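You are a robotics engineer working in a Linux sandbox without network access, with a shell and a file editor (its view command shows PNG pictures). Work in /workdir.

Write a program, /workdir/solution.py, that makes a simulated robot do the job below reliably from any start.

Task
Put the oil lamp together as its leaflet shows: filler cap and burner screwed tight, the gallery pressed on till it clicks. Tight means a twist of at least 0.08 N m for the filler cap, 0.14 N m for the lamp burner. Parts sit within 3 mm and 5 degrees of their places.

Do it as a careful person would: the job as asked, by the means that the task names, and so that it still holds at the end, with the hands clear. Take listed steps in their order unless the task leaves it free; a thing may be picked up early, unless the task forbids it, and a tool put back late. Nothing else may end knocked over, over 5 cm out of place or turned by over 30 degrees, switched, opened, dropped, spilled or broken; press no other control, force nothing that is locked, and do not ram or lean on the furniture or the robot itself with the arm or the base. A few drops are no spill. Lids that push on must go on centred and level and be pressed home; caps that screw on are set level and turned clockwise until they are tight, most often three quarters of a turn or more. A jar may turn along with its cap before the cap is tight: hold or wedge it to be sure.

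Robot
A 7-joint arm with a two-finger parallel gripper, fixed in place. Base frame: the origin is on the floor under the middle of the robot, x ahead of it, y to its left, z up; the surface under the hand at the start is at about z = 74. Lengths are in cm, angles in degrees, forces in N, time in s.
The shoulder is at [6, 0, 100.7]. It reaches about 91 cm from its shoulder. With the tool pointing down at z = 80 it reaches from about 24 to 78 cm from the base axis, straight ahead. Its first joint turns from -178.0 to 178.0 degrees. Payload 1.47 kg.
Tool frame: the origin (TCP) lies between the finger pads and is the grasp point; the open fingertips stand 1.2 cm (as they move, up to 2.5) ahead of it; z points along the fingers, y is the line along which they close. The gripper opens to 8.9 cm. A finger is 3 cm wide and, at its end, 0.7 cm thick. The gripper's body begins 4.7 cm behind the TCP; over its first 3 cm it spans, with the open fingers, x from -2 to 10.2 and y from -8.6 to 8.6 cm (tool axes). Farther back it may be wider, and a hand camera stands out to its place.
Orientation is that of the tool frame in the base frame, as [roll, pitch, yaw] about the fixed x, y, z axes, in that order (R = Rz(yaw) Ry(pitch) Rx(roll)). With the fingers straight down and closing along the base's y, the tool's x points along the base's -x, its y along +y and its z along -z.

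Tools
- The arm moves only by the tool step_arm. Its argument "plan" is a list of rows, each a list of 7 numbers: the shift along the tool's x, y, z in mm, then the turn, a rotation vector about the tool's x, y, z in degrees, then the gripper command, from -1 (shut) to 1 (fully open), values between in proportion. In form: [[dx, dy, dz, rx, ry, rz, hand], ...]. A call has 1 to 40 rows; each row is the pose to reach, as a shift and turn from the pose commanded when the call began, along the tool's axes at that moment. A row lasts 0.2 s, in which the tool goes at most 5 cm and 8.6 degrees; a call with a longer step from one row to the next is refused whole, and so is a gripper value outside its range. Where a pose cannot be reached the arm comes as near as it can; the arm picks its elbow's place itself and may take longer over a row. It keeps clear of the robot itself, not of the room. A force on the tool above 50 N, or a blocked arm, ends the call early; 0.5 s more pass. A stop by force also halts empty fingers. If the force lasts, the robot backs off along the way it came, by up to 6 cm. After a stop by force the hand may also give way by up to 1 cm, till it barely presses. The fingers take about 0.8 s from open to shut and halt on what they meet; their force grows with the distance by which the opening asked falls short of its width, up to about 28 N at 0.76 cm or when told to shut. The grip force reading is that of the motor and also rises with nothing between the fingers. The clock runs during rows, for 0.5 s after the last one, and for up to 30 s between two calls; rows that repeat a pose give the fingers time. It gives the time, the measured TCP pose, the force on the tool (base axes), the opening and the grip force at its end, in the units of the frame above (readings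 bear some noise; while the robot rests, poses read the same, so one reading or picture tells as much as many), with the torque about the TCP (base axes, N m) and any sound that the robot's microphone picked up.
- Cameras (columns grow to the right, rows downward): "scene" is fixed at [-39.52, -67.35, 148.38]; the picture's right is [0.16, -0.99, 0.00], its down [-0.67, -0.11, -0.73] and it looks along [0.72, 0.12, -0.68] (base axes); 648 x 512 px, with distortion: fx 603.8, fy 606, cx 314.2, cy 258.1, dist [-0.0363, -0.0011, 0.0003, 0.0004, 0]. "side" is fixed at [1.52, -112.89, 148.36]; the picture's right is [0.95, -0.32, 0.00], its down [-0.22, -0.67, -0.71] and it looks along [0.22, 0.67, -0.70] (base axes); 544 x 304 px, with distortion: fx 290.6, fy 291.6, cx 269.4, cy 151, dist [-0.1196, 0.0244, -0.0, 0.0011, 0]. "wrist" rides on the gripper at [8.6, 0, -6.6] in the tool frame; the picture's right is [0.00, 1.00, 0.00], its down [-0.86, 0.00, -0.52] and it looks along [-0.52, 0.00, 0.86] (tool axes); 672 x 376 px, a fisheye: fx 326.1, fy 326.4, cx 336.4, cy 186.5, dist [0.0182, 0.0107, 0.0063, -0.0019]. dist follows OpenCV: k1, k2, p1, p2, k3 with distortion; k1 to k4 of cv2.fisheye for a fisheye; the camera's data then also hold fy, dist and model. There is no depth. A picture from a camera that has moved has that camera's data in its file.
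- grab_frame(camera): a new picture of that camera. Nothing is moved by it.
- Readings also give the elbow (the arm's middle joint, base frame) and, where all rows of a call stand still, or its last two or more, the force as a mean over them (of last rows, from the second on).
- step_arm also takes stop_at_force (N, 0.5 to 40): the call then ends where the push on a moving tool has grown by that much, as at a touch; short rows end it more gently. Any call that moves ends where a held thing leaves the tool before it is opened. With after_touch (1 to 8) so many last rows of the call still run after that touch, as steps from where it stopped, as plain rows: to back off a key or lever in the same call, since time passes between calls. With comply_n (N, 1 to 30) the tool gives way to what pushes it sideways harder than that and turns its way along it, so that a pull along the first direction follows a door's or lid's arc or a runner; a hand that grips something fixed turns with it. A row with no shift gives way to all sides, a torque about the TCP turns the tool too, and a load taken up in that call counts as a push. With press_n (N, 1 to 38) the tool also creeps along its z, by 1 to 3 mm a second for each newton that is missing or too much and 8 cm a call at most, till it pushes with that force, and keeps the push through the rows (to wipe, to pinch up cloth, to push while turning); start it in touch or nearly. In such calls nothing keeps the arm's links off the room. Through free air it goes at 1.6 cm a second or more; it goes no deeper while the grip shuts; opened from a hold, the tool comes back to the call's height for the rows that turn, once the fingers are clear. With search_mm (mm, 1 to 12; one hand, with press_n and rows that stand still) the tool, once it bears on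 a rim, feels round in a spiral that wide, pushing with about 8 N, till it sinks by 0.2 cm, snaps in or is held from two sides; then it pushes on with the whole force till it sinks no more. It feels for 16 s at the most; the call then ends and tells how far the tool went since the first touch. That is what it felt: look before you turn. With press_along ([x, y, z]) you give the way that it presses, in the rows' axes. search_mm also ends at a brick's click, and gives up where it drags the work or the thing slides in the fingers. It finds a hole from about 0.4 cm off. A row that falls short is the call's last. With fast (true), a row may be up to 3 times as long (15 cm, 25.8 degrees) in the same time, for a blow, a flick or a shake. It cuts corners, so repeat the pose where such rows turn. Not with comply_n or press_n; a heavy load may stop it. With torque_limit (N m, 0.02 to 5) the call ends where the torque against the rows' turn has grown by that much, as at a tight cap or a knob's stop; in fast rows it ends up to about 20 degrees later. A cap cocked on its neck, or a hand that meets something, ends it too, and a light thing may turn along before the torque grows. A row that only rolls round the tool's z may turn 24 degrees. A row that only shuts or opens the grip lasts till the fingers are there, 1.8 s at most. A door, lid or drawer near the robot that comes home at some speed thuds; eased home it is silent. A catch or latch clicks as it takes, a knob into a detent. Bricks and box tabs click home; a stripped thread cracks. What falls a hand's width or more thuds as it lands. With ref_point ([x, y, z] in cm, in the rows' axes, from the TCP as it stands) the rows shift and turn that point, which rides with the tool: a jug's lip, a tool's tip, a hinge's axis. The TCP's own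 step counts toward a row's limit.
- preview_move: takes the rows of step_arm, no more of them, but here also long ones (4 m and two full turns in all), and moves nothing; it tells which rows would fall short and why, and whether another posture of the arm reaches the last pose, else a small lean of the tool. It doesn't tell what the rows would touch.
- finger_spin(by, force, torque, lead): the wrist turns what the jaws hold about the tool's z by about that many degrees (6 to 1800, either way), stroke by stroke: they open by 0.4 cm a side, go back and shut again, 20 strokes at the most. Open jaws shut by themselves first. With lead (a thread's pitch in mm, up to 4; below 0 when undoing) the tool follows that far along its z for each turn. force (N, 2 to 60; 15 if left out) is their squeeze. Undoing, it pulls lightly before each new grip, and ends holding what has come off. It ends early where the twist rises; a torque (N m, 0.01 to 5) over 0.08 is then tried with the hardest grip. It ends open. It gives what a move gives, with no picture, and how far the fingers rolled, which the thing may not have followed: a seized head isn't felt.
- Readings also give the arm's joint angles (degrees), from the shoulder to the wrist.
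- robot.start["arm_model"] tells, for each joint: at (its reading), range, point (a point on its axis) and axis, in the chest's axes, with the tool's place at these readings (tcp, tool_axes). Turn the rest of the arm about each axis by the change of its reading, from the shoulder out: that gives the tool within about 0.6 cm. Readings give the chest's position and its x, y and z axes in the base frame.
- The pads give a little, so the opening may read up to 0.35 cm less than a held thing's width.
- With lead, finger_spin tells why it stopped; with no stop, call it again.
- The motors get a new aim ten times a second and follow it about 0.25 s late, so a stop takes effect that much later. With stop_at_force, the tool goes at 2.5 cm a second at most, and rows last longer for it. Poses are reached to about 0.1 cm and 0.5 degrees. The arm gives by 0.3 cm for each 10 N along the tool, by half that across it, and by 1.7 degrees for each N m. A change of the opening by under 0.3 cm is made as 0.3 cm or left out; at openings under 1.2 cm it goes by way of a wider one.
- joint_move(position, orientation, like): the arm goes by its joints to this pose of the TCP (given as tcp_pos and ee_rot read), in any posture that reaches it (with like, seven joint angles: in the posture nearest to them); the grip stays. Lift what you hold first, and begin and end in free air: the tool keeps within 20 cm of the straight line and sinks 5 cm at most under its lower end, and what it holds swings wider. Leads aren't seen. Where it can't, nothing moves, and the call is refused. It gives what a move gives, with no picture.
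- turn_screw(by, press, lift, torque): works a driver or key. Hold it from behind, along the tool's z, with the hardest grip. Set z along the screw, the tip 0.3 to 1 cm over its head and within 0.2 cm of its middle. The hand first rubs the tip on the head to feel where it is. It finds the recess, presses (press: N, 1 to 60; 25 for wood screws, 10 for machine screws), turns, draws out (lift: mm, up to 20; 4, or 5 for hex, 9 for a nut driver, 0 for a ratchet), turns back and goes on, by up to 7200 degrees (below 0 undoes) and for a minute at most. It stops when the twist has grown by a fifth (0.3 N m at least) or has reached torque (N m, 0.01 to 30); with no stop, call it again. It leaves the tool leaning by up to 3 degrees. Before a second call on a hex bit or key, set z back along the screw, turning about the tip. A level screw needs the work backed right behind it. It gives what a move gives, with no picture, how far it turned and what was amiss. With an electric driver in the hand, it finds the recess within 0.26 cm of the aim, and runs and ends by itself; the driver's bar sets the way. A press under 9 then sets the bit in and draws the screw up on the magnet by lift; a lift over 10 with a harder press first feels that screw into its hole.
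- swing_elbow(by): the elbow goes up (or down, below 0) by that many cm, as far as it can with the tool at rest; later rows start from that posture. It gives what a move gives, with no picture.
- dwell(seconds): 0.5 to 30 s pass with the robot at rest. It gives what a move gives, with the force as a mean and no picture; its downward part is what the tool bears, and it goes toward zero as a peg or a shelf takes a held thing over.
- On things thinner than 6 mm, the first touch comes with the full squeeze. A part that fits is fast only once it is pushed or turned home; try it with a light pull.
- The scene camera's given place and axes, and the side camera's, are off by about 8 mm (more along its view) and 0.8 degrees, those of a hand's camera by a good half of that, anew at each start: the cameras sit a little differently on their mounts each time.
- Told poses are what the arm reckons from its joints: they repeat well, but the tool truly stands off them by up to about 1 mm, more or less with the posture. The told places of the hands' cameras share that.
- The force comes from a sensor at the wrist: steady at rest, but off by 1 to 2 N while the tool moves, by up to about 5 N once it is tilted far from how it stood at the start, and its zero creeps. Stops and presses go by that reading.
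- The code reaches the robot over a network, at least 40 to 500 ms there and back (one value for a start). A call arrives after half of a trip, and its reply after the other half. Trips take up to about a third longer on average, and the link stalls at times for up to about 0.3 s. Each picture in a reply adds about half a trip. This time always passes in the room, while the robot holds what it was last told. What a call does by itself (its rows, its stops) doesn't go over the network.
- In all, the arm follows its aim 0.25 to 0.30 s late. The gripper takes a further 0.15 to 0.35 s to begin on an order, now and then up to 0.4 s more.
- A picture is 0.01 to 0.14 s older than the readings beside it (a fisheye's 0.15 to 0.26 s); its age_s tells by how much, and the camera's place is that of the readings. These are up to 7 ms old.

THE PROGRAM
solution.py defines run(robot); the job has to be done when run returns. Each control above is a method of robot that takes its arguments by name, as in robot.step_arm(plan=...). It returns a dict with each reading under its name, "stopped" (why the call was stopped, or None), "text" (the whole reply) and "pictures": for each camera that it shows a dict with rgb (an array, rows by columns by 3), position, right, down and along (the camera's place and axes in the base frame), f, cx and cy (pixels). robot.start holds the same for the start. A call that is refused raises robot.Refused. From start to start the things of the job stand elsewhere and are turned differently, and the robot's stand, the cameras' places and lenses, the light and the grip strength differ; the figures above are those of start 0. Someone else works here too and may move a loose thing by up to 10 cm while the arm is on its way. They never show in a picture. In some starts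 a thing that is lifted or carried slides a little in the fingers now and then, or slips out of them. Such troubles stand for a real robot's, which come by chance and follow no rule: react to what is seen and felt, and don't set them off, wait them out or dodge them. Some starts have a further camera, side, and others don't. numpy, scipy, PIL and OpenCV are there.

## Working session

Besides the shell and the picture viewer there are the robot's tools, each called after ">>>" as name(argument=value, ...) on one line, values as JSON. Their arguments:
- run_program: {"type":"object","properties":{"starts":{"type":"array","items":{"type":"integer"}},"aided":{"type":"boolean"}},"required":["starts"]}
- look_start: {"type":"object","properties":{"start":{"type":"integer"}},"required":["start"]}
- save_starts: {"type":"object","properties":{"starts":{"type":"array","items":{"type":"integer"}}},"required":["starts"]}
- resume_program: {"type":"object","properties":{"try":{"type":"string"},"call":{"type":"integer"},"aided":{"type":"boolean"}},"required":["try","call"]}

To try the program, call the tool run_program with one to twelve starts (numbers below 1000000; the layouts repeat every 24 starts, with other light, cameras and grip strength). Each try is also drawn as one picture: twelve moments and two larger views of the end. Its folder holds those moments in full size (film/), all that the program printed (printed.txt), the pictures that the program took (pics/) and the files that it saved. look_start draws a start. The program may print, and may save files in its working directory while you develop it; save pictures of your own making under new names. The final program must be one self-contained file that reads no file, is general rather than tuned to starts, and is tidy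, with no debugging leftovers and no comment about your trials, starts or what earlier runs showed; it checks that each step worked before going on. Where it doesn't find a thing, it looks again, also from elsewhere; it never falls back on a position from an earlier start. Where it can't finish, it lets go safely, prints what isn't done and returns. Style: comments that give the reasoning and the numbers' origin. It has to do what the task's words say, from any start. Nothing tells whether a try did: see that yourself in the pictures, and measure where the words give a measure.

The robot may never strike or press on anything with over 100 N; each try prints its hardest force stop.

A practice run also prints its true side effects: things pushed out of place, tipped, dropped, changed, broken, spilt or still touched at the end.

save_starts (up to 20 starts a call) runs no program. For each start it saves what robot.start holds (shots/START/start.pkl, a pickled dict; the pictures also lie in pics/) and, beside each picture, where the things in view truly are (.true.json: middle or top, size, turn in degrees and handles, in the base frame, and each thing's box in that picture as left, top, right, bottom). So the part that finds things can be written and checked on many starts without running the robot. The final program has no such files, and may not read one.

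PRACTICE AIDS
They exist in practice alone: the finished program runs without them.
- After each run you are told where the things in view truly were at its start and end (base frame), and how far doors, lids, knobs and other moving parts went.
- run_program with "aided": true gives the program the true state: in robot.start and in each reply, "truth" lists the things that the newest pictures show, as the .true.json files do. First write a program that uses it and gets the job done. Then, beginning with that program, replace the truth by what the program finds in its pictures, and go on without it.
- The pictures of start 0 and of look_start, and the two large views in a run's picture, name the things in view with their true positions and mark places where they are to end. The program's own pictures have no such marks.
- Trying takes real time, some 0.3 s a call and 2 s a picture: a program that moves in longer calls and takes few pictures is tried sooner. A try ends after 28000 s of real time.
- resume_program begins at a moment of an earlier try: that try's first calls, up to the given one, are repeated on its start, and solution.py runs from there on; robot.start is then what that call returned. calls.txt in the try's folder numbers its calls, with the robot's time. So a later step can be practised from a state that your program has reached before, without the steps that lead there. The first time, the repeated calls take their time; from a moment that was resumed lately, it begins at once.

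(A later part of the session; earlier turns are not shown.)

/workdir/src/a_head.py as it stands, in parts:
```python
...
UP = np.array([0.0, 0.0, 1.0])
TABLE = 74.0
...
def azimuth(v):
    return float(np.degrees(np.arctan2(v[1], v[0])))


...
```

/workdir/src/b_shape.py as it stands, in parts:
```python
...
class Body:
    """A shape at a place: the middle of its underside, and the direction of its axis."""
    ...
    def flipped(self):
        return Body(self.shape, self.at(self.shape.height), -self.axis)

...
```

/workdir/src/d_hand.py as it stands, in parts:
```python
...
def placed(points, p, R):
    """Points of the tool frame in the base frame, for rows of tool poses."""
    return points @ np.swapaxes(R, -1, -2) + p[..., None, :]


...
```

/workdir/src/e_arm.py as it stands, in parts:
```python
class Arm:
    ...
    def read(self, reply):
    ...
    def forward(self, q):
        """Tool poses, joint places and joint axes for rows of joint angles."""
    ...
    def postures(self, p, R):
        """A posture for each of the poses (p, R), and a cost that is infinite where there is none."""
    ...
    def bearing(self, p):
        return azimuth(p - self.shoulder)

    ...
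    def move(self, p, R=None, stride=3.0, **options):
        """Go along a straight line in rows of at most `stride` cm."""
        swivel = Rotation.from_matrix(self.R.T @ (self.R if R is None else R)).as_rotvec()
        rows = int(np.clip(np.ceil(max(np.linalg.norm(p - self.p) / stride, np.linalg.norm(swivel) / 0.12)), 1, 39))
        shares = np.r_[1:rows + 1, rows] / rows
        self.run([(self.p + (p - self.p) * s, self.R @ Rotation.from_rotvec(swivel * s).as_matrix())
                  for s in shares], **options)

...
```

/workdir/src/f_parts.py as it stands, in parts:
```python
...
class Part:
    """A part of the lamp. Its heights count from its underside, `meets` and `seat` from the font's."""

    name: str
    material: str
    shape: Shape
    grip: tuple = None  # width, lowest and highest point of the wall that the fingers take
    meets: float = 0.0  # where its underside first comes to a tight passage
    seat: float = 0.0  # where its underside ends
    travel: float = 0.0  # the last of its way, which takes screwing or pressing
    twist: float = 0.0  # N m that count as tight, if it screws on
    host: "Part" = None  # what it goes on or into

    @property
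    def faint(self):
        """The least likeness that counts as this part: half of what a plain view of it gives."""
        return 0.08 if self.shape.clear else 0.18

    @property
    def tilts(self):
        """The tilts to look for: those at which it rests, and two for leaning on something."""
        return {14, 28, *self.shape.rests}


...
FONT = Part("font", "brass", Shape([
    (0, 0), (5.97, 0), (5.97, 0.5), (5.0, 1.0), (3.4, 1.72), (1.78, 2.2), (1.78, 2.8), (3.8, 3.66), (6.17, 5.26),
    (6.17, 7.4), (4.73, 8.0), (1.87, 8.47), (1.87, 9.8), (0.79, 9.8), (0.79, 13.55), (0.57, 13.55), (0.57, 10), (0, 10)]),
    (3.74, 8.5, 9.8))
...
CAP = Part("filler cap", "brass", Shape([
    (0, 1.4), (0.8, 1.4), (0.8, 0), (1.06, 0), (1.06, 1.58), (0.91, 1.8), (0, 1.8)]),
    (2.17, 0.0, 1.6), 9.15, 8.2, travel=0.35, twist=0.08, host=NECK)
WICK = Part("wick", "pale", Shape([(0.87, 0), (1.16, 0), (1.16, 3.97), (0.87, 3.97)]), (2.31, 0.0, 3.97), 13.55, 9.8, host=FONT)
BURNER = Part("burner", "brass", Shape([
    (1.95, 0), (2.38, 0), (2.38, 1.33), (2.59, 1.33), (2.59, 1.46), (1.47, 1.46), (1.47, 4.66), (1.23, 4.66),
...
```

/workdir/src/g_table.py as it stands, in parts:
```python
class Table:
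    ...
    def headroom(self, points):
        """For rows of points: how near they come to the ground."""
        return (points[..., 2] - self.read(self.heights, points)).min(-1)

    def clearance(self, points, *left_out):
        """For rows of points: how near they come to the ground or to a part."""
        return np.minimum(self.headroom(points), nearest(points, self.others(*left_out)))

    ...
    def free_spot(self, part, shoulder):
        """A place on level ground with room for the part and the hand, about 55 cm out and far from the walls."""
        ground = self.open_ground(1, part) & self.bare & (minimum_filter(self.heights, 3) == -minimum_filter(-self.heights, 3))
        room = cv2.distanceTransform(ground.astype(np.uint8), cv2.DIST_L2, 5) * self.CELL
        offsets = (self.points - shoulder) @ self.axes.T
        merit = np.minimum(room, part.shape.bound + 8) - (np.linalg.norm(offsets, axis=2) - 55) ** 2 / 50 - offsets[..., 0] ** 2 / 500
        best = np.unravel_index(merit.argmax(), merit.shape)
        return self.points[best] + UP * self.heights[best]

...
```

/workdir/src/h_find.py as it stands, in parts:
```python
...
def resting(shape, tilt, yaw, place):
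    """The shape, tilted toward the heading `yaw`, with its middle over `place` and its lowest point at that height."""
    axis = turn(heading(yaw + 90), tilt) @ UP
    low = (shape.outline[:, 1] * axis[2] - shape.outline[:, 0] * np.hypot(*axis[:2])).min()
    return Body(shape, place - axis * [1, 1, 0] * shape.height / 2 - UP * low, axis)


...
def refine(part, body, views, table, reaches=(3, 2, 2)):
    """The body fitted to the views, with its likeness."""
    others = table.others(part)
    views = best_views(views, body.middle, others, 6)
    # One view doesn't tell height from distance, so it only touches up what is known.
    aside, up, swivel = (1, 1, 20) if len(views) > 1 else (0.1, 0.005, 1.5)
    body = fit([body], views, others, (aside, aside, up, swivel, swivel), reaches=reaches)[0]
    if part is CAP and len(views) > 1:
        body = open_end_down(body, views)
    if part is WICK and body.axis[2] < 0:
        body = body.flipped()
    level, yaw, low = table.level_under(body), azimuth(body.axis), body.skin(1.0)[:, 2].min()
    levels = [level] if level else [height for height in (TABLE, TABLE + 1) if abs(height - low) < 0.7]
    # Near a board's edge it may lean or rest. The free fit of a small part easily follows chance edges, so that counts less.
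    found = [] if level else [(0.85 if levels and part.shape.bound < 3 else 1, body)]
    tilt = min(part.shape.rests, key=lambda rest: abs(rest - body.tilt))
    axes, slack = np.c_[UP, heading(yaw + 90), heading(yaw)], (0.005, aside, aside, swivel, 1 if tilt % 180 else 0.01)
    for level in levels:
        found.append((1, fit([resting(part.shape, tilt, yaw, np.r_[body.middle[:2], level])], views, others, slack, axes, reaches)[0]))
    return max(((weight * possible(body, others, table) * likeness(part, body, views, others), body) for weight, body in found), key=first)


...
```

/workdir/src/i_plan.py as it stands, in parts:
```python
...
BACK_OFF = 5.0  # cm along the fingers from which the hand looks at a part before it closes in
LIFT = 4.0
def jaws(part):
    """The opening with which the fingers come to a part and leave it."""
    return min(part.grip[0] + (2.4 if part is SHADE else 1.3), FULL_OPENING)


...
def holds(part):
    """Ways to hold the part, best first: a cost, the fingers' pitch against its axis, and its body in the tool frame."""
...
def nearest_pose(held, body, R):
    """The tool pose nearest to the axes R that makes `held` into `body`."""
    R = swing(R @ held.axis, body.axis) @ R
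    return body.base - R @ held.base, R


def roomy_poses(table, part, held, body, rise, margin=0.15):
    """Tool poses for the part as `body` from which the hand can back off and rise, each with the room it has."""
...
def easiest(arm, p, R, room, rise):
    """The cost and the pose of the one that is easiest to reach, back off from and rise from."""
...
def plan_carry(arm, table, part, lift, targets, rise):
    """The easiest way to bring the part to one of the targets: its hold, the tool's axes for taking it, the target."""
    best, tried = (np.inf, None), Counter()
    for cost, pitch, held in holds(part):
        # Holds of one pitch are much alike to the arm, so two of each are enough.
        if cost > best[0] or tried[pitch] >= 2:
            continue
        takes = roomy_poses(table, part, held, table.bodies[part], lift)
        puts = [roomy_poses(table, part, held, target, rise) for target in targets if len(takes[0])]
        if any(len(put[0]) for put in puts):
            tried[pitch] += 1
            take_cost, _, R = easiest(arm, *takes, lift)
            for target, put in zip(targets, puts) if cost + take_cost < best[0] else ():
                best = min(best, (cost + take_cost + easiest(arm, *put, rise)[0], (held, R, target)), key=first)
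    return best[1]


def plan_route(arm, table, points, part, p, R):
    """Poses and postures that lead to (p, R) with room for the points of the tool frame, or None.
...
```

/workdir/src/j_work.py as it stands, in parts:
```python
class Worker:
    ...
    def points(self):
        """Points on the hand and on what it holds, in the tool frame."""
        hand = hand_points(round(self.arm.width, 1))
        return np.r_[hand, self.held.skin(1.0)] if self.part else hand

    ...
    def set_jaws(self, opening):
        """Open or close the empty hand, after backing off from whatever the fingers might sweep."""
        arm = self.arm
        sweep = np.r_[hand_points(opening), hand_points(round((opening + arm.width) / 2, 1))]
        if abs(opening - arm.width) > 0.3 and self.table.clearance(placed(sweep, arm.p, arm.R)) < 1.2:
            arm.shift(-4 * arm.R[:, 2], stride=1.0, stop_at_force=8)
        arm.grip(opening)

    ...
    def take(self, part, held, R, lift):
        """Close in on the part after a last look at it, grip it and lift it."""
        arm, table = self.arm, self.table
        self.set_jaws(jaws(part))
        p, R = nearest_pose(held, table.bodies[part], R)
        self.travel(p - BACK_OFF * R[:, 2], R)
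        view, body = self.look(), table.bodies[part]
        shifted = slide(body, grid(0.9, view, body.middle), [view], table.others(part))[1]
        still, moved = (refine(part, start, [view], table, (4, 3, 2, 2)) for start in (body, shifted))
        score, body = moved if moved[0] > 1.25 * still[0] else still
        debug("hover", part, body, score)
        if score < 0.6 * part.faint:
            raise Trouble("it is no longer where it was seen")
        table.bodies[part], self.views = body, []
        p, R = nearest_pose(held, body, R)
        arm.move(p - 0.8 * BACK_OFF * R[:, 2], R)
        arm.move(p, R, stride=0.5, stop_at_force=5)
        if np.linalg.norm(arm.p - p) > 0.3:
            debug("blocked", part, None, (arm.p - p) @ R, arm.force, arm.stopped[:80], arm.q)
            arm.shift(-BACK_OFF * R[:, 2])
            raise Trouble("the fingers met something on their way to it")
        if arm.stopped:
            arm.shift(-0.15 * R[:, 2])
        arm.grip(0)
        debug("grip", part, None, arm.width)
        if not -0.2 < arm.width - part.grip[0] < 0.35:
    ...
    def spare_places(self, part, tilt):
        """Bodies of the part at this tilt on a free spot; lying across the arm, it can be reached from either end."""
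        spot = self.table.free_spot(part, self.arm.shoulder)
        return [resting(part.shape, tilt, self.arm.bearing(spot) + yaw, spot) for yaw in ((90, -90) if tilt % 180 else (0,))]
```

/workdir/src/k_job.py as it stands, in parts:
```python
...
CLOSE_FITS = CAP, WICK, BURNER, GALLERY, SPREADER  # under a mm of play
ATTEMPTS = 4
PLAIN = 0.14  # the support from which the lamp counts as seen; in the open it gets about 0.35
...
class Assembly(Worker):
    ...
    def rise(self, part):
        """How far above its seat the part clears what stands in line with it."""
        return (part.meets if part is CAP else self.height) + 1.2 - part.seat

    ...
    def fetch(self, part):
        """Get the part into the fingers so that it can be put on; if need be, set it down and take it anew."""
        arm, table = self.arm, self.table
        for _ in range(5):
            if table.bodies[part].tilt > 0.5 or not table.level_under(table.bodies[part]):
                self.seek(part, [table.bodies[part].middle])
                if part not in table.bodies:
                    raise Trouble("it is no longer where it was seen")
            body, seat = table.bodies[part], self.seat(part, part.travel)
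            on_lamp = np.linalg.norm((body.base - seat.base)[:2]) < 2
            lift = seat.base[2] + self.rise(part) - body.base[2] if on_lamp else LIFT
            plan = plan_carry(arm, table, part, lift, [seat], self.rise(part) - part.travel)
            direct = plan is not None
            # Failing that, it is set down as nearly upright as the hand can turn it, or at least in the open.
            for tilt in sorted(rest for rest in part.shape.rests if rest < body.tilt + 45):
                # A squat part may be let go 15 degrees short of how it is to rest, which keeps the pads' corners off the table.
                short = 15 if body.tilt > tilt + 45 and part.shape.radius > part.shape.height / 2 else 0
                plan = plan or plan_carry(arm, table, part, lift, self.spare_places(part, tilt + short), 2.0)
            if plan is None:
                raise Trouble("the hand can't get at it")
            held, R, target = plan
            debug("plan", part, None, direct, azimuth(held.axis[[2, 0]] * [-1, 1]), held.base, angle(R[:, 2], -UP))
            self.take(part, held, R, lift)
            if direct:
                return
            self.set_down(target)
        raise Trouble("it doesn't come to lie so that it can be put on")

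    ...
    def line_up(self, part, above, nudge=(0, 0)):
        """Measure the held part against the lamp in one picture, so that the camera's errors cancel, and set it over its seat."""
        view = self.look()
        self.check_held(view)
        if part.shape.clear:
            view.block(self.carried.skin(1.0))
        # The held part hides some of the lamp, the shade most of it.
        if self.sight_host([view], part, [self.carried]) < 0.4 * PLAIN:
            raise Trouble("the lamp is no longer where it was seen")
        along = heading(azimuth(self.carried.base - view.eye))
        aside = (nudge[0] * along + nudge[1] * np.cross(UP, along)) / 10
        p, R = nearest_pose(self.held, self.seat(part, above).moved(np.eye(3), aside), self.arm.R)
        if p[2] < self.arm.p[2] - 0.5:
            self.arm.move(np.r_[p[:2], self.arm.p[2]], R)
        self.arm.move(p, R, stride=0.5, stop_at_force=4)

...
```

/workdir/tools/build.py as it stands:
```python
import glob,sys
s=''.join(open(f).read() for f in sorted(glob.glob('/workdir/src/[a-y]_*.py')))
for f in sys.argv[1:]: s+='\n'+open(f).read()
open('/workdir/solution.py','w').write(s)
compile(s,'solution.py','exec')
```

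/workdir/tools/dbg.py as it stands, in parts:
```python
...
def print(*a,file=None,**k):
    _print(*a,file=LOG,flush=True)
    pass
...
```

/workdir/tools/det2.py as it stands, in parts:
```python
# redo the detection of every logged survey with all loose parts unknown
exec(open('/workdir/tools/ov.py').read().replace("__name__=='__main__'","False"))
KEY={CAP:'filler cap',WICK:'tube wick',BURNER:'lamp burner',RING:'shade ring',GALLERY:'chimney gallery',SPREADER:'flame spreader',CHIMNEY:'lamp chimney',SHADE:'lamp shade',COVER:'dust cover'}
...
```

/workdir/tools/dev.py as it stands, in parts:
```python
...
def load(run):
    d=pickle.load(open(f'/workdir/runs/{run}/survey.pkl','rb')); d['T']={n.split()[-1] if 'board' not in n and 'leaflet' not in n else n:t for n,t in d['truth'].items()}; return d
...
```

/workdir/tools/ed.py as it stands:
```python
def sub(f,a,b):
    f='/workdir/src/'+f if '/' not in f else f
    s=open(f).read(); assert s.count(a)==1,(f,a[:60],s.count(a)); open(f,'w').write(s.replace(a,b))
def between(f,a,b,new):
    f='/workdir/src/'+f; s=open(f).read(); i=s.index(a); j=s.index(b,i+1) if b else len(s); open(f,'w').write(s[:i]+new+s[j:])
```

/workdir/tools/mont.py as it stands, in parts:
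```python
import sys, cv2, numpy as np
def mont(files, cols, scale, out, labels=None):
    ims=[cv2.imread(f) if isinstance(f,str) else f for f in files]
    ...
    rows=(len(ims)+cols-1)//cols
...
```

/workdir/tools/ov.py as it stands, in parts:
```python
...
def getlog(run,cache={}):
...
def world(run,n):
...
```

```bash
cd /workdir; export OMP_NUM_THREADS=1 OPENBLAS_NUM_THREADS=1; cat tools/ov.py; cat tools/lg.sh; python3 - <<'E'
import pickle,numpy as np
np.set_printoptions(precision=3,suppress=True)
L=pickle.load(open('runs/033_start71/log.pkl','rb'))
for s in L['shots']:
    if 115<s['n']<135:
        print(s['n'],s['bodies'].get('wick'),[(m[0],m[2],m[3]) for m in s['marks'] if m[1]=='wick'])
E
grep -v -E "host|sight|inch" runs/033_start69/log.txt | tail -40 | cut -c1-170
```

```text
# usage: ov.py run:call[:half] ...   overlay of the fitted bodies on the program's pictures
exec(open('/workdir/tools/dev.py').read())
PARTS={p.name:p for p in (FONT,NECK,*LEAFLET_ORDER)}
def getlog(run,cache={}):
    if run not in cache: cache[run]=pickle.load(open(glob.glob(f'/workdir/runs/{run}/log.pkl')[0],'rb'))
    return cache[run]
if __name__=='__main__' and sys.argv[0].endswith('ov.py'):
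  ims=[]; N=int(os.environ.get('N',420))
  for a in sys.argv[1:]:
    run,n,*half=a.split(':'); L=getlog(run); s=[s for s in L['shots'] if s['n']<=int(n)][-1]; v=mkview(s,L['mount'])
    B={k:Body(PARTS[k].shape,*b) for k,b in s['bodies'].items()}
    for tag,k,b,ax in s['marks'][::-1]: B[k]=Body(PARTS[k].shape,b,ax)
    if half and half[0]=='f': 
        im=s['pic']['rgb'][:,:,::-1].copy()
        for b in B.values():
            for x,y in v.outline(b,without(B.values(),b))[1]: im[int(round(y)),int(round(x))]=(255,0,255)
        ims.append(im); continue
    m=[x for x in s['marks'] if x[0] not in('sight','host')][0]; c=B[m[1]]
    ims.append(crop(v,list(B.values()),c.middle-c.axis*c.shape.height*0.3,float(half[0]) if half else 1.6*c.shape.bound+0.5,n=N,draw=not os.environ.get('RAW')))
    print(a,'cam heading',round(azimuth(s['R'][:,0])),'tilt',round(angle(s['R'][:,2],-UP)))
  mont(ims,int(os.environ.get('C',3)),1,'/workdir/v/a.png')
def scene(run,n0,n1):
    L=getlog(run); S=[s for s in L['shots'] if n0<=s['n']<=n1]; V=[mkview(s,L['mount']) for s in S]
    C=Table(np.array([6.,0,0]),azimuth(L['axes'][1])); C.heights=L['heights'].astype(float); C.top=C.bare=C.heights<77; T={}
    for s in S: T.update(s['truth'])
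    return L,S,V,C,T
class Fake:
    def __init__(s,n): s.start=pickle.load(open(f'/workdir/shots/{n%24}/start.pkl','rb'))
def debug(*a): pass
def world(run,n):
    L=getlog(run); s=[s for s in L['shots'] if s['n']<=n][-1]; w=Assembly(Fake(int(run.split('start')[1])))
    w.table=Table(np.array([6.,0,0]),azimuth(L['axes'][1])); w.table.heights=L['heights'].astype(float); w.table.top=w.table.bare=w.table.heights<77
    w.table.bodies={PARTS[k]:Body(PARTS[k].shape,*b) for k,b in s['bodies'].items()}; w.mount=L['mount']
    return w,s
#!/bin/bash
# lg.sh run [from-call] [to-call] : the log without routine lines
awk -v a=${2:-0} -v b=${3:-9999} '{ if ($1+0>0) n=$1+0; if (n>=a && n<=b) print }' /workdir/runs/$1/log.txt | grep -v -E "${X:-detect|sight|host}" | sed -E 's/ +/ /g; s/stopped in row ([0-9]+): the/r\1/; s/\[ /[/g; s/ \]/]/g' | cut -c1-${W:-150}
116 (array([51.618,  3.288, 75.124]), array([-0.991, -0.131,  0.018])) []
121 (array([51.618,  3.288, 75.124]), array([-0.991, -0.131,  0.018])) []
125 (array([51.618,  3.288, 75.124]), array([-0.991, -0.131,  0.018])) [('inspect', array([47.709,  2.821, 75.155]), array([0.994, 0.112, 0.003]))]
129 (array([47.709,  2.821, 75.155]), array([0.994, 0.112, 0.003])) [('hover', array([51.631,  3.323, 75.153]), array([-0.994, -0.111,  0.004]))]
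 46   57s detect spreader e[ 0.12  0.08 -0.  ] tilt 0/0 0.35
 46   57s detect cap e[ 0.09  0.05 -0.  ] tilt 180/180 0.40
 46   57s detect chimney e[0.06 0.13 0.05] tilt 0/0 0.23
 61  108s inspect cap e[ 0.03  0.1  -0.  ] tilt 180/180 0.35
 61  108s plan cap False 150.00 [-0.4  0.   1.8] 30.00
 65  135s hover cap e[ 0.18  0.19 -0.  ] tilt 180/180 0.39
 68  140s grip cap 2.20
 70  142s held cap e[0.3  0.18 0.01] tilt 177/180 T[ 0.3  -0.03 -0.19] 0.28 [ 0.03 -0.02 -0.01] 3.32
 75  148s held cap e[ 0.09  0.26 -0.83] tilt 96/108 T[-0.35  0.03  0.8 ] 0.37 [-0.58  0.04  0.95] 9.06
 92  170s inspect cap e[ 0.03  0.07 -0.  ] tilt 180/180 0.28
 92  170s plan cap False 150.00 [-0.4  0.   1.8] 30.00
 98  198s hover cap e[ 0.16 -0.01 -0.  ] tilt 180/180 0.36
101  203s grip cap 2.20
103  204s held cap e[ 0.03 -0.12  0.01] tilt 179/180 T[ 0.08  0.08 -0.05] 0.35 [-0.07  0.01  0.04] 1.11
107  210s held cap e[-0.01  0.07  0.11] tilt 103/104 T[ 0.11 -0.06 -0.02] 0.29 [ 0.06 -0.01  0.06] 2.49
124  231s inspect cap e[ 0.08  0.07 -0.04] tilt 90/90 0.31
124  231s plan cap False 90.00 [-0.8  0.   1.9] 0.13
filler cap: no free way for the hand
167  291s neck  True 0.43
167  291s font font e[ 0.04  0.07 -0.03] tilt 0/0 yaw -139.0 -139.19
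180  309s inspect cap e[ 0.1   0.08 -0.04] tilt 89/90 0.35
180  309s plan cap False 90.00 [-0.4  0.   1.9] 0.59
184  322s hover cap e[ 0.08  0.14 -0.04] tilt 90/90 0.34
187  327s grip cap 2.15
189  329s held cap e[ 0.05  0.16 -0.08] tilt 91/90 T[0.16 0.02 0.08] 0.35 [0.02 0.05 0.  ] 0.78
filler cap: no free way for the hand
191  331s held cap e[ 0.02  0.11 -0.06] tilt 91/90 T[0.11 0.   0.06] 0.34 [-0.06  0.02  0.  ] 0.26
194  333s held cap e[ 0.03  0.11 -0.02] tilt 90/89 T[0.11 0.01 0.02] 0.36 [ 0.04 -0.05  0.  ] 0.20
238  388s neck  True 0.34
238  388s font font e[ 0.03  0.07 -0.03] tilt 0/0 yaw -139.0 -139.23
253  408s inspect cap e[ 0.03  0.06 -0.04] tilt 90/90 0.40
253  408s plan cap False 90.00 [-0.4  0.   1.9] 0.24
filler cap: no free way for the hand
296  468s neck  True 0.39
296  468s font font e[ 0.05  0.08 -0.03] tilt 0/0 yaw -139.0 -139.15
309  486s inspect cap e[ 0.04  0.04 -0.04] tilt 89/90 0.35
309  486s plan cap False 90.00 [-0.4  0.   1.9] 0.50
filler cap: no free way for the hand
Not done: filler cap, wick, burner, shade ring, gallery, flame spreader, chimney, shade, dust cover
END 312 calls 77 pics 657 s real 138 cpu
```

```bash
cd /workdir; export OMP_NUM_THREADS=1 OPENBLAS_NUM_THREADS=1; cat tools/dev.py | head -30; cat > /tmp/r1.py <<'E'
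exec(open('/workdir/tools/ov.py').read().replace("__name__=='__main__'","False"))
np.set_printoptions(precision=2,suppress=True,linewidth=200)
for n in (124,180):
    w,s=world('033_start69',n); a=w.arm; t=w.table
    for m in s['marks']:
        if m[0]=='inspect': t.bodies[CAP]=Body(CAP.shape,m[2],m[3])
    a.p,a.R=s['p'],s['R']; a.q=a.postures(a.p,a.R)[0][0]; a.width=jaws(CAP)
    body=t.bodies[CAP]; print('cap',body.middle,body.axis,'arm',a.p,a.q)
    print({k.name:b.middle for k,b in t.bodies.items()})
    seat=w.seat(CAP,CAP.travel)
    print('direct',plan_carry(a,t,CAP,LIFT,[seat],w.rise(CAP)-CAP.travel))
    held,R,target=plan_carry(a,t,CAP,LIFT,w.spare_places(CAP,15),2.0)
    p,R=nearest_pose(held,body,R); print('take',p,R[:,2],a.postures(p-BACK_OFF*R[:,2],R), 'target',target.base,target.axis)
    print('route',plan_route(a,t,w.points(),None,p-BACK_OFF*R[:,2],R) is not None)
    pts=w.points(); goal=a.postures(p-BACK_OFF*R[:,2],R)[0][0]
    for q in (a.q,goal):
        at,ax=a.forward(q)[:2]; print(' room',t.clearance(placed(pts,at,ax)),t.headroom(placed(pts,at,ax)))
    c,p2,R2=easiest(a,*roomy_poses(t,CAP,held,target,2.0,-0.35),2.0); print('put',c,p2,R2[:,2],a.postures(p2+UP*2,R2))
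E
python3 /tmp/r1.py; RAW=1 python3 tools/ov.py 033_start71:121:f 033_start71:125:f >/dev/null
```

```text
import sys,pickle,glob,json,os,time
sys.path.insert(0,'/workdir/tools')
from mont import mont
for f in sorted(glob.glob('/workdir/src/[a-y]_*.py')): exec(compile(open(f).read(),f,'exec'))
np.set_printoptions(precision=3,suppress=True,linewidth=170)
def crop(view,bodies,c,half,n=400,others=(),draw=True):
    d=unit(c-view.eye); r=unit(np.cross(d,UP)); up=np.cross(r,d)
    u,v=np.meshgrid(np.linspace(-half,half,n),np.linspace(half,-half,n))
    im=cv2.remap(view.image[:,:,::-1].copy(),view.project(c+u[...,None]*r+v[...,None]*up).astype(np.float32),None,cv2.INTER_CUBIC)
    im=np.clip(im*min(2.0,120/im.mean()),0,255).astype(np.uint8)
    for b in bodies if draw else []:
        P,_,_=view.outline(b,[o for o in list(bodies)+list(others) if o is not b],gap=2.5); con=np.ones(len(P))
        q=P-view.eye; q=view.eye+q*(np.linalg.norm(c-view.eye)/(q@d))[:,None]-c
        for x,y,k in zip((q@r+half)/2/half*(n-1),(half-q@up)/2/half*(n-1),con): cv2.circle(im,(int(round(x)),int(round(y))),1,(255,0,255) if k else (255,255,0),-1)
    return im
def load(run):
    d=pickle.load(open(f'/workdir/runs/{run}/survey.pkl','rb')); d['T']={n.split()[-1] if 'board' not in n and 'leaflet' not in n else n:t for n,t in d['truth'].items()}; return d
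def mkview(s,mount=np.zeros(6)):
    v=View(s['pic'],mount)
    v.add_fingers(s['p'],s['R'],s['w'])
    return v
RUNS=sorted(os.path.basename(os.path.dirname(f)) for f in glob.glob('/workdir/runs/02[01]_*/survey.pkl'))
cap [ 55.68 -10.23  75.06] [0.13 0.99 0.  ] arm [51.72 -9.05 84.3 ] [-11.37   2.2    1.17 153.07   4.98  -5.19  -4.11]
{'font': array([ 35.33, -53.86,  80.77]), 'filler neck': array([ 31.74, -56.94,  82.55]), 'shade': array([ 26.15, -71.33,  79.5 ]), 'shade ring': array([ 67.56, -32.26,  75.99]), 'burner': array([ 47.99, -35.27,  77.33]), 'gallery': array([ 50.75, -45.32,  76.47]), 'dust cover': array([ 11.11, -63.98,  76.4 ]), 'wick': array([ 60.51, -44.46,  76.98]), 'flame spreader': array([ 57.02, -40.22,  76.7 ]), 'chimney': array([  6.26, -71.07,  82.25]), 'filler cap': array([ 55.68, -10.23,  75.06])}
direct NoneTraceback (most recent call last):
  File "/tmp/r1.py", line 12, in <module>
    held,R,target=plan_carry(a,t,CAP,LIFT,w.spare_places(CAP,15),2.0)
    ^^^^^^^^^^^^^
TypeError: cannot unpack non-iterable NoneType object
```

View /workdir/v/a.png

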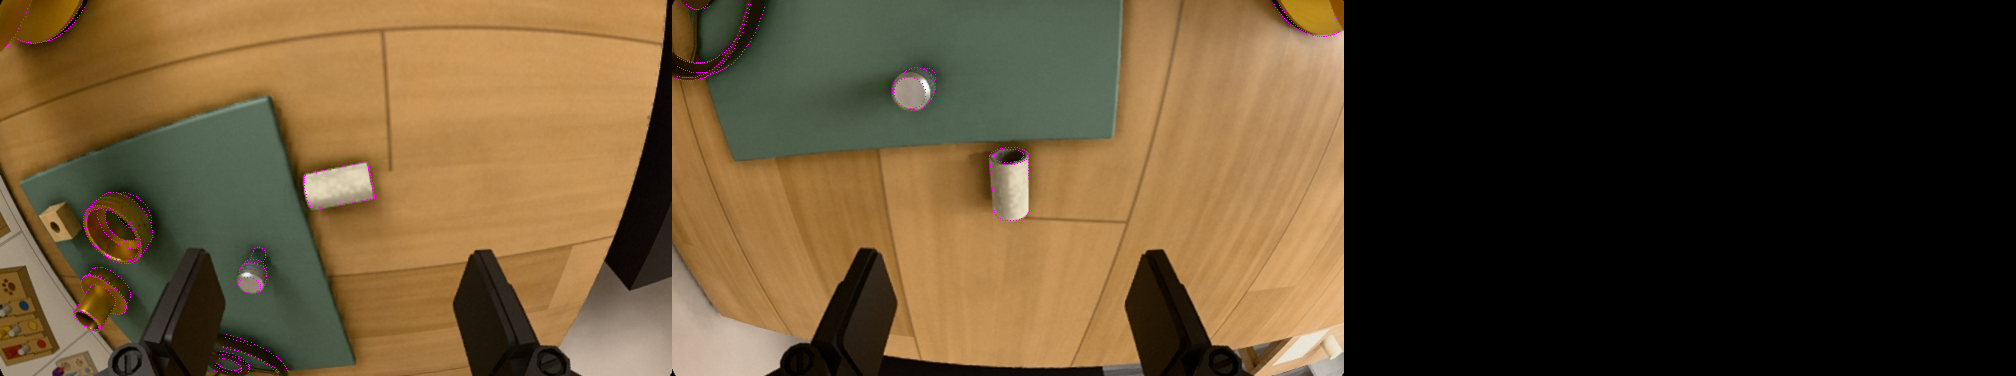

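```bash
cd /workdir; export OMP_NUM_THREADS=1 OPENBLAS_NUM_THREADS=1; cat > /tmp/r1.py <<'E'
exec(open('/workdir/tools/ov.py').read().replace("__name__=='__main__'","False"))
np.set_printoptions(precision=2,suppress=True,linewidth=200)
for n in (124,):
    w,s=world('033_start69',n); a=w.arm; t=w.table
    for m in s['marks']:
        if m[0]=='inspect': t.bodies[CAP]=Body(CAP.shape,m[2],m[3])
    a.p,a.R=s['p'],s['R']; a.q=a.postures(a.p,a.R)[0][0]; a.width=jaws(CAP)
    body=t.bodies[CAP]; print('cap',body.middle,body.axis,'arm',a.p,a.q,'ground',t.read(t.heights,body.middle), CAP.shape.rests)
    seat=w.seat(CAP,CAP.travel); tg=w.spare_places(CAP,15); print([ (x.base,x.axis) for x in tg], t.free_spot(CAP,a.shoulder))
    from collections import defaultdict
    S=defaultdict(lambda:[0,0,0,0,0])
    for cost,pitch,held in holds(CAP):
        tk=roomy_poses(t,CAP,held,body,LIFT); r=S[pitch]; r[0]+=1
        if len(tk[0]):
            r[1]+=1; r[2]+=np.isfinite(easiest(a,*tk,LIFT)[0])
            pu=roomy_poses(t,CAP,held,seat,w.rise(CAP)-CAP.travel); r[3]+=len(pu[0])>0
            r[4]+=any(len(roomy_poses(t,CAP,held,x,2.0)[0]) for x in tg)
    for k in sorted(S): print(k,S[k])
    held,R,target=plan_carry(a,t,CAP,LIFT,w.spare_places(CAP,90),2.0)
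    p,R=nearest_pose(held,body,R); print('take',p,R[:,2],a.postures(p-BACK_OFF*R[:,2],R), 'target',target.base,target.axis)
    print('route',plan_route(a,t,w.points(),None,p-BACK_OFF*R[:,2],R) is not None)
    pts=w.points(); goal=a.postures(p-BACK_OFF*R[:,2],R)[0][0]
    for q in np.linspace(a.q,goal,8):
        at,ax=a.forward(q)[:2]; print(' room',at,t.clearance(placed(pts,at,ax)),t.headroom(placed(pts,at,ax)))
    c,p2,R2=easiest(a,*roomy_poses(t,CAP,held,target,2.0,-0.35),2.0); print('put',c,p2,R2[:,2],a.postures(p2+UP*2,R2))
E
python3 /tmp/r1.py; sed -n 118,135p runs/033_start69/calls.txt | cut -c1-200
```

```text
cap [ 55.68 -10.23  75.06] [0.13 0.99 0.  ] arm [51.72 -9.05 84.3 ] [-11.37   2.2    1.17 153.07   4.98  -5.19  -4.11] ground 74.0 {0, 90, 180}
[(array([ 55.42, -10.08,  74.27]), array([0.05, 0.25, 0.97])), (array([55.51, -9.62, 74.27]), array([-0.05, -0.25,  0.97]))] [55.46 -9.85 74.  ]
-150 [47, 0, 0, 0, 0]
-140 [47, 0, 0, 0, 0]
-130 [46, 5, np.int64(5), 0, 0]
-120 [41, 8, np.int64(8), 0, 0]
-110 [41, 11, np.int64(11), 0, 0]
-100 [41, 18, np.int64(18), 0, 0]
-90 [42, 28, np.int64(28), 0, 0]
-80 [41, 1, np.int64(1), 0, 0]
-70 [41, 0, 0, 0, 0]
-60 [41, 0, 0, 0, 0]
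-50 [46, 0, 0, 0, 0]
-40 [47, 0, 0, 0, 0]
-30 [47, 0, 0, 0, 0]
-20 [48, 0, 0, 0, 0]
-10 [49, 0, 0, 0, 0]
0 [49, 0, 0, 0, 0]
10 [49, 0, 0, 0, 0]
20 [48, 0, 0, 0, 0]
30 [47, 0, 0, 0, 0]
40 [47, 0, 0, 0, 0]
50 [46, 0, 0, 0, 0]
60 [41, 0, 0, 0, 0]
70 [41, 0, 0, 0, 0]
80 [41, 1, np.int64(1), 0, 0]
90 [42, 19, np.int64(19), 0, 0]
100 [41, 18, np.int64(18), 0, 0]
110 [41, 11, np.int64(11), 0, 0]
120 [41, 8, np.int64(8), 0, 0]
130 [46, 7, np.int64(7), 0, 0]
140 [47, 7, np.int64(7), 0, 0]
150 [47, 7, np.int64(7), 0, 0]
take [ 55.67 -10.33  76.96] [ 0.  0. -1.] (array([[-11.85,  18.72,   0.01, 119.01,   0.19,  42.28, -94.31]]), array([0.28])) target [55.64 -8.96 75.06] [-0.2  -0.98  0.  ]
route False
 room [[51.72 -9.05 84.3 ]] [4.] [7.44]
 room [[52.77 -9.09 83.62]] [4.] [6.57]
 room [[53.65 -9.17 83.05]] [4.] [5.91]
 room [[54.36 -9.3  82.59]] [3.97] [5.47]
 room [[54.91 -9.49 82.24]] [-184.16] [-184.16]
 room [[55.31 -9.72 82.02]] [-185.03] [-185.03]
 room [[ 55.56 -10.01  81.92]] [-185.32] [-185.32]
 room [[ 55.67 -10.35  81.96]] [3.76] [5.52]
put 0.23088315100418846 [55.48 -9.75 76.96] [-0.  0. -1.] (array([[-11.17,  21.75,  -0.  , 120.5 ,  -0.  ,  37.76,  90.11]]), array([0.23]))
118 224.2 s grab_frame
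119 225.3 s joint_move
120 227.3 s joint_move
121 229.4 s joint_move
122 230.3 s joint_move
123 231.3 s dwell
124 231.4 s grab_frame
125 241.0 s step_arm
126 242.7 s step_arm
127 244.7 s step_arm
128 246.4 s step_arm
129 248.6 s joint_move
130 249.6 s dwell
131 249.7 s grab_frame
132 251.8 s joint_move
133 252.8 s dwell
134 252.9 s grab_frame
135 255.0 s joint_move
```

```bash
cd /workdir; grep -H "plan cap" runs/0[23][0-9]_*/log.txt | grep -v "True 0.00\|True -0.00\|True 10.00" | sed 's/runs.//; s/.log.txt//' | tail -40; export OMP_NUM_THREADS=1; python3 - <<'E'
import pickle,numpy as np,cv2,glob
ims=[]
for r in ['033_start69','033_start71','033_start66','033_start56','033_start62','033_start64']:
    L=pickle.load(open(f'runs/{r}/log.pkl','rb')); h=L['heights'].astype(float)
    im=cv2.applyColorMap(np.clip((h-74)**0.5*40,0,255).astype(np.uint8),cv2.COLORMAP_VIRIDIS)
    s=L['shots'][min(16,len(L['shots'])-1)]
    for k,(b,a) in s['bodies'].items():
        c=((b-L['corner'])@L['axes'].T/0.4).astype(int); cv2.circle(im,tuple(map(int,c)),4,(0,0,255),-1)
    c=((np.array([6.,0,0])-L['corner'])@L['axes'].T/0.4).astype(int); 
    cv2.ellipse(im,tuple(map(int,c)),(137,137),0,0,360,(255,255,255),1)
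    ims.append(im)
cv2.imwrite('v/a.png',np.vstack([np.hstack(ims[:3]),np.hstack(ims[3:])]))
E
```

```text
023_start5: 34   49s plan cap True 20.00 [-0.72  0.    3.25] 20.00
023_start5: 71  130s plan cap True 20.00 [-0.72  0.    3.25] 20.00
025_start21: 62  109s plan cap False -120.00 [-0.11  0.    1.8 ] 60.00
026_start0: 44   63s plan cap True -10.00 [0.14 0.   2.98] 10.00
026_start0: 94  169s plan cap True -10.00 [0.14 0.   2.98] 10.00
026_start17: 60  106s plan cap True -70.00 [1.15 0.   2.47] 18.86
026_start17:132  204s plan cap False -120.00 [-0.11  0.    1.8 ] 60.00
026_start17:167  267s plan cap True -30.00 [-0.4   0.    2.89] 59.71
026_start17:225  347s plan cap True -30.00 [-0.4   0.    2.89] 59.41
026_start18: 60  102s plan cap False -120.00 [-0.11  0.    1.8 ] 60.00
026_start18:120  197s plan cap False -120.00 [-0.11  0.    1.8 ] 60.00
026_start18:180  294s plan cap False -120.00 [-0.11  0.    1.8 ] 60.00
026_start22: 62  121s plan cap False -120.00 [-0.11  0.    1.8 ] 60.00
026_start22: 97  193s plan cap True -30.00 [-0.4   0.    2.89] 59.65
026_start22:157  283s plan cap True -30.00 [-0.4   0.    2.89] 60.56
026_start22:217  371s plan cap True -30.00 [-0.4   0.    2.89] 60.11
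027_start0: 44   60s plan cap True -10.00 [0.54 0.   2.88] 10.00
027_start17: 60  103s plan cap False 80.00 [-1.59  0.    2.24] 9.46
027_start17: 92  153s plan cap True -10.00 [0.54 0.   2.88] 10.00
027_start18: 60  104s plan cap False 150.00 [-0.4  0.   1.8] 30.00
027_start18: 94  176s plan cap True 50.00 [-0.21  0.    2.81] 39.18
027_start22: 62  121s plan cap False 150.00 [-0.4  0.   1.8] 30.00
027_start22: 93  188s plan cap True -40.00 [-0.29  0.    2.91] 50.44
031_start50: 46   72s plan cap True -10.00 [0.54 0.   2.88] 10.00
031_start54: 47   68s plan cap True -10.00 [0.54 0.   2.88] 10.00
031_start66: 59   96s plan cap False 150.00 [-0.4  0.   1.8] 30.00
031_start66: 90  163s plan cap True 70.00 [-1.15  0.    2.57] 19.47
032_start66:114  166s plan cap False 150.00 [-0.4  0.   1.8] 30.00
032_start66:145  229s plan cap True 70.00 [-1.15  0.    2.57] 19.86
033_start66:114  164s plan cap False 150.00 [-0.4  0.   1.8] 30.00
033_start66:145  226s plan cap True 70.00 [-1.15  0.    2.57] 19.73
033_start68: 46   57s plan cap True -10.00 [0.54 0.   2.88] 10.00
033_start69: 61  108s plan cap False 150.00 [-0.4  0.   1.8] 30.00
033_start69: 92  170s plan cap False 150.00 [-0.4  0.   1.8] 30.00
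033_start69:124  231s plan cap False 90.00 [-0.8  0.   1.9] 0.13
033_start69:180  309s plan cap False 90.00 [-0.4  0.   1.9] 0.59
033_start69:253  408s plan cap False 90.00 [-0.4  0.   1.9] 0.24
033_start69:309  486s plan cap False 90.00 [-0.4  0.   1.9] 0.50
```

View /workdir/v/a.png

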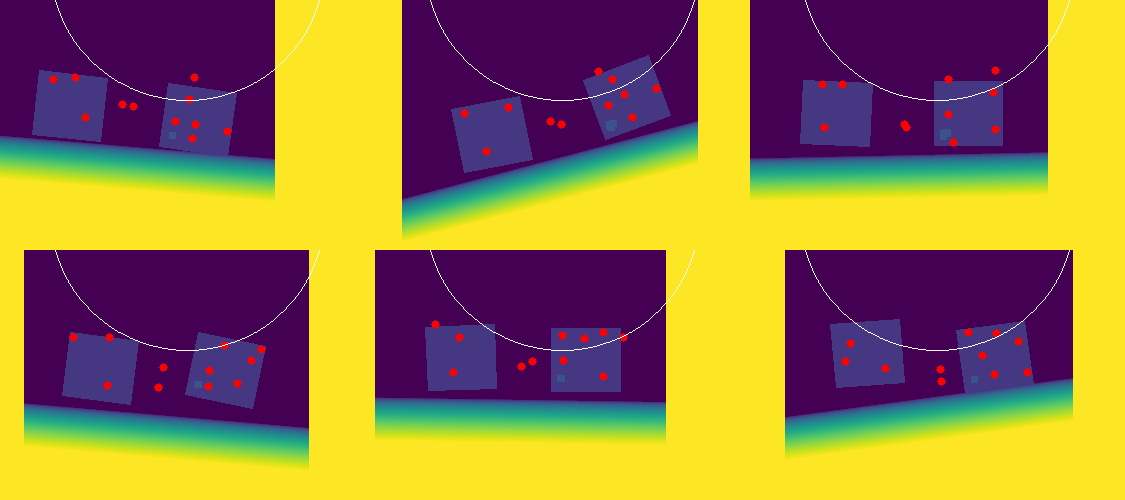

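```bash
cd /workdir; export OMP_NUM_THREADS=1 OPENBLAS_NUM_THREADS=1; cat > /tmp/e.py <<'E'
import sys; sys.path.insert(0,'/workdir/tools')
from ed import *
sub('f_parts.py','''    host: "Part" = None  # what it goes on or into
''','''    host: "Part" = None  # what it goes on or into
    reversible: bool = False  # whether its two ends are alike
''')
sub('f_parts.py','''        return {14, 28, *self.shape.rests}''','''        return {14, 28, *(tilt for tilt in self.shape.rests if tilt <= 90 or not self.reversible)}''')
sub('f_parts.py','''(1.16, 3.97), (0.87, 3.97)]), (2.31, 0.0, 3.97), 13.55, 9.8, host=FONT)''','''(1.16, 3.97), (0.87, 3.97)]),
            (2.31, 0.0, 3.97), 13.55, 9.8, host=FONT, reversible=True)''')
sub('h_find.py','''    if part is WICK and body.axis[2] < 0:
        body = body.flipped()
''','')
sub('i_plan.py','''    best, tried = (np.inf, None), Counter()
''','''    best, tried, body = (np.inf, None), Counter(), table.bodies[part]
    ends = (body, body.flipped()) if part.reversible else (body,)
''')
sub('i_plan.py','''        takes = roomy_poses(table, part, held, table.bodies[part], lift)
''','''        takes = [np.concatenate(rows) for rows in zip(*(roomy_poses(table, part, held, end, lift) for end in ends))]
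''')
sub('j_work.py','''        self.set_jaws(jaws(part))
        p, R = nearest_pose(held, table.bodies[part], R)
''','''        self.set_jaws(jaws(part))
        if (R @ held.axis) @ table.bodies[part].axis < 0:
            table.bodies[part] = table.bodies[part].flipped()
        p, R = nearest_pose(held, table.bodies[part], R)
''')
sub('j_work.py','''        arm.move(p - 0.8 * BACK_OFF * R[:, 2], R)
        arm.move(p, R, stride=0.5, stop_at_force=5)
        if np''','''        arm.move(p - 0.8 * BACK_OFF * R[:, 2], R, stop_at_force=8)
        arm.move(p, R, stride=0.5, stop_at_force=5)
        if np''')
sub('k_job.py','''            self.arm.move(np.r_[p[:2], self.arm.p[2]], R)
''','''            self.arm.move(np.r_[p[:2], self.arm.p[2]], R, stop_at_force=8)
''')
sub('k_job.py','''                # A squat part may be let go 15 degrees short of how it is to rest, which keeps the pads' corners off the table.
                short = 15 if body.tilt > tilt + 45 and part.shape.radius > part.shape.height / 2 else 0
                plan = plan or plan_carry(arm, table, part, lift, self.spare_places(part, tilt + short), 2.0)
''','''                # A squat part tips at about 45 degrees, so it may be let go short of how it is to rest.
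                # That keeps the hand off the table.
                for short in (15, 28) if body.tilt > tilt + 45 and part.shape.radius > part.shape.height / 2 else (0,):
                    plan = plan or plan_carry(arm, table, part, lift, self.spare_places(part, tilt + short), 2.0)
''')
between('g_table.py','        room = cv2.distanceTransform(ground','        best = np.unravel','''        room, headway = (cv2.distanceTransform(cells.astype(np.uint8), cv2.DIST_L2, 5) * self.CELL
                         for cells in (ground, self.heights < TABLE + 10))
        # The leaning hand takes up 25 cm.
        reach = np.linalg.norm((self.points - shoulder)[..., :2], axis=2)
        merit = np.minimum(room, part.shape.bound + 8) + 0.3 * np.minimum(headway, 25) - (reach - 55) ** 2 / 50
''')
E
python3 /tmp/e.py; cat > /tmp/r2.py <<'E'
exec(open('/workdir/tools/ov.py').read().replace("__name__=='__main__'","False"))
np.set_printoptions(precision=2,suppress=True,linewidth=200)
ims=[]
for r in ['033_start69','033_start71','033_start66','033_start56','033_start62','033_start64','033_start67','033_start68']:
    w,s=world(r,getlog(r)['shots'][16]['n']); a=w.arm; t=w.table
    im=cv2.applyColorMap(np.clip((t.heights-74)**0.5*40,0,255).astype(np.uint8),cv2.COLORMAP_VIRIDIS)
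    for k,b in t.bodies.items():
        c=((b.middle-t.corner)@t.axes.T/0.4).astype(int); cv2.circle(im,tuple(map(int,c)),int(b.shape.radius/0.4),(0,0,255),-1)
    sp=t.free_spot(CAP,a.shoulder); c=((sp-t.corner)@t.axes.T/0.4).astype(int); cv2.circle(im,tuple(map(int,c)),3,(255,255,255),-1); ims.append(im)
    out=[]
    if CAP in t.bodies:
      for yaw in (90,-90):
        t.bodies[CAP]=resting(CAP.shape,90,a.bearing(sp)+yaw,sp); t0=time.time()
        for name,tg,rise in (('direct',[w.seat(CAP,CAP.travel)],w.rise(CAP)-CAP.travel),('15',w.spare_places(CAP,15),2),('28',w.spare_places(CAP,28),2)):
            pl=plan_carry(a,t,CAP,LIFT,tg,rise); out.append((name,None if pl is None else round(azimuth(pl[0].axis[[2,0]]*[-1,1]))))
    print(r,sp,out)
cv2.imwrite('/workdir/v/a.png',np.vstack([np.hstack(ims[:4]),np.hstack(ims[4:])]))
E
python3 /tmp/r2.py
```

```text
033_start69 [-11.89 -52.01  74.  ] [('direct', -30), ('15', -30), ('28', -30), ('direct', -30), ('15', -30), ('28', -30)]
033_start71 [ 39.81 -43.39  74.  ] [('direct', -30), ('15', -30), ('28', -30), ('direct', -30), ('15', -30), ('28', -30)]
033_start66 [ -7.28 -53.35  74.  ] [('direct', None), ('15', -30), ('28', 50), ('direct', None), ('15', -30), ('28', -30)]
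033_start56 [60.91  1.63 74.  ] [('direct', 70), ('15', -40), ('28', -40), ('direct', 70), ('15', -40), ('28', 50)]
033_start62 [ 27.4  -50.67  74.  ] [('direct', 50), ('15', 80), ('28', 50), ('direct', -30), ('15', -30), ('28', -30)]
033_start64 [ -1.88 -49.17  74.  ] [('direct', None), ('15', -30), ('28', -30), ('direct', None), ('15', -40), ('28', 50)]
033_start67 [ 27.78 -50.51  74.  ] [('direct', -30), ('15', -30), ('28', -30), ('direct', -30), ('15', -30), ('28', -30)]
033_start68 [ 40.47 -37.18  74.  ] [('direct', -70), ('15', None), ('28', 90), ('direct', -30), ('15', -30), ('28', -30)]
```

View /workdir/v/a.png

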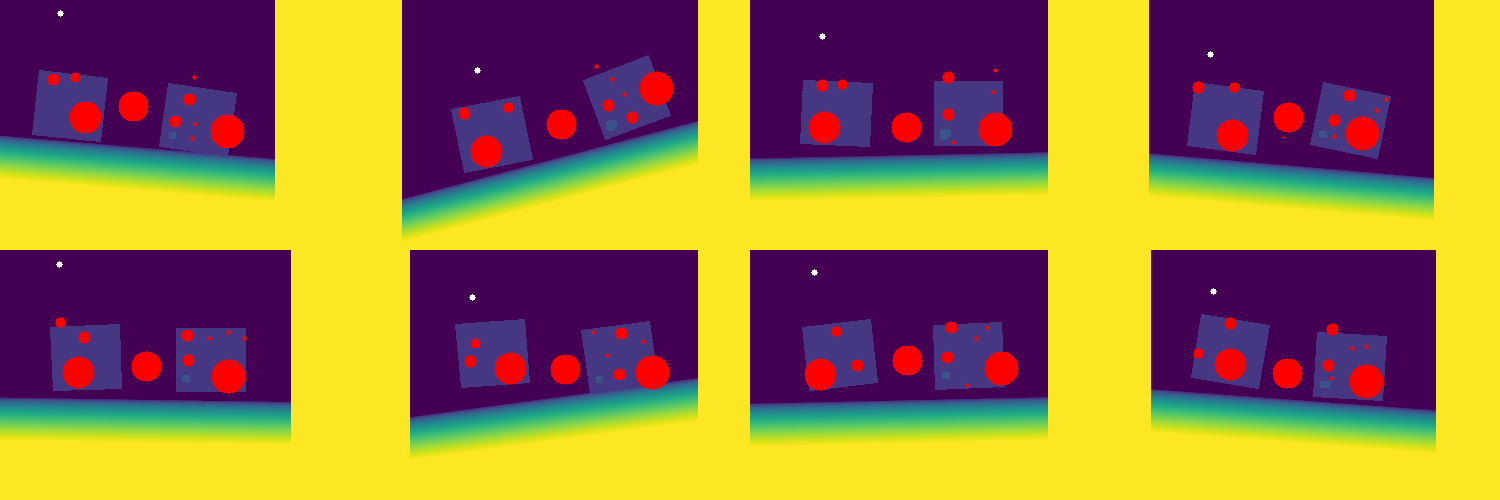

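```bash
cd /workdir; export OMP_NUM_THREADS=1 OPENBLAS_NUM_THREADS=1; cat > /tmp/e.py <<'E'
import sys; sys.path.insert(0,'/workdir/tools')
from ed import *
between('g_table.py','        # The leaning hand takes up','        best = np.unravel','''        aside, out = np.moveaxis((self.points - shoulder) @ self.axes.T, -1, 0)
        # A leaning hand takes up 25 cm.
        merit = np.minimum(room, part.shape.bound + 8) + 0.3 * np.minimum(headway, 25)
        merit -= (np.hypot(aside, out) - 55) ** 2 / 50 + aside ** 2 / 500
''')
sub('k_job.py','ATTEMPTS = 4','ATTEMPTS = 6')
E
python3 /tmp/e.py; python3 /tmp/r2.py; python3 tools/build.py tools/dbg.py
```

```text
033_start69 [ 21.61 -44.55  74.  ] [('direct', 50), ('15', 80), ('28', 50), ('direct', -30), ('15', -30), ('28', -30)]
033_start71 [ 52.38 -19.75  74.  ] [('direct', 50), ('15', -30), ('28', 50), ('direct', -30), ('15', -30), ('28', -30)]
033_start66 [ 31.51 -43.81  74.  ] [('direct', None), ('15', -30), ('28', 50), ('direct', None), ('15', -30), ('28', 50)]
033_start56 [44.53 26.76 74.  ] [('direct', 70), ('15', -30), ('28', 50), ('direct', 70), ('15', -30), ('28', 50)]
033_start62 [ 51.27 -16.69  74.  ] [('direct', -40), ('15', 80), ('28', -40), ('direct', -30), ('15', -30), ('28', -30)]
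033_start64 [ 30.9  -40.64  74.  ] [('direct', None), ('15', -40), ('28', -40), ('direct', None), ('15', -30), ('28', -30)]
033_start67 [ 48.53 -19.08  74.  ] [('direct', 50), ('15', 80), ('28', 50), ('direct', -30), ('15', -30), ('28', 50)]
033_start68 [54.67 -3.94 74.  ] [('direct', -40), ('15', -40), ('28', -40), ('direct', 50), ('15', -40), ('28', 50)]
```

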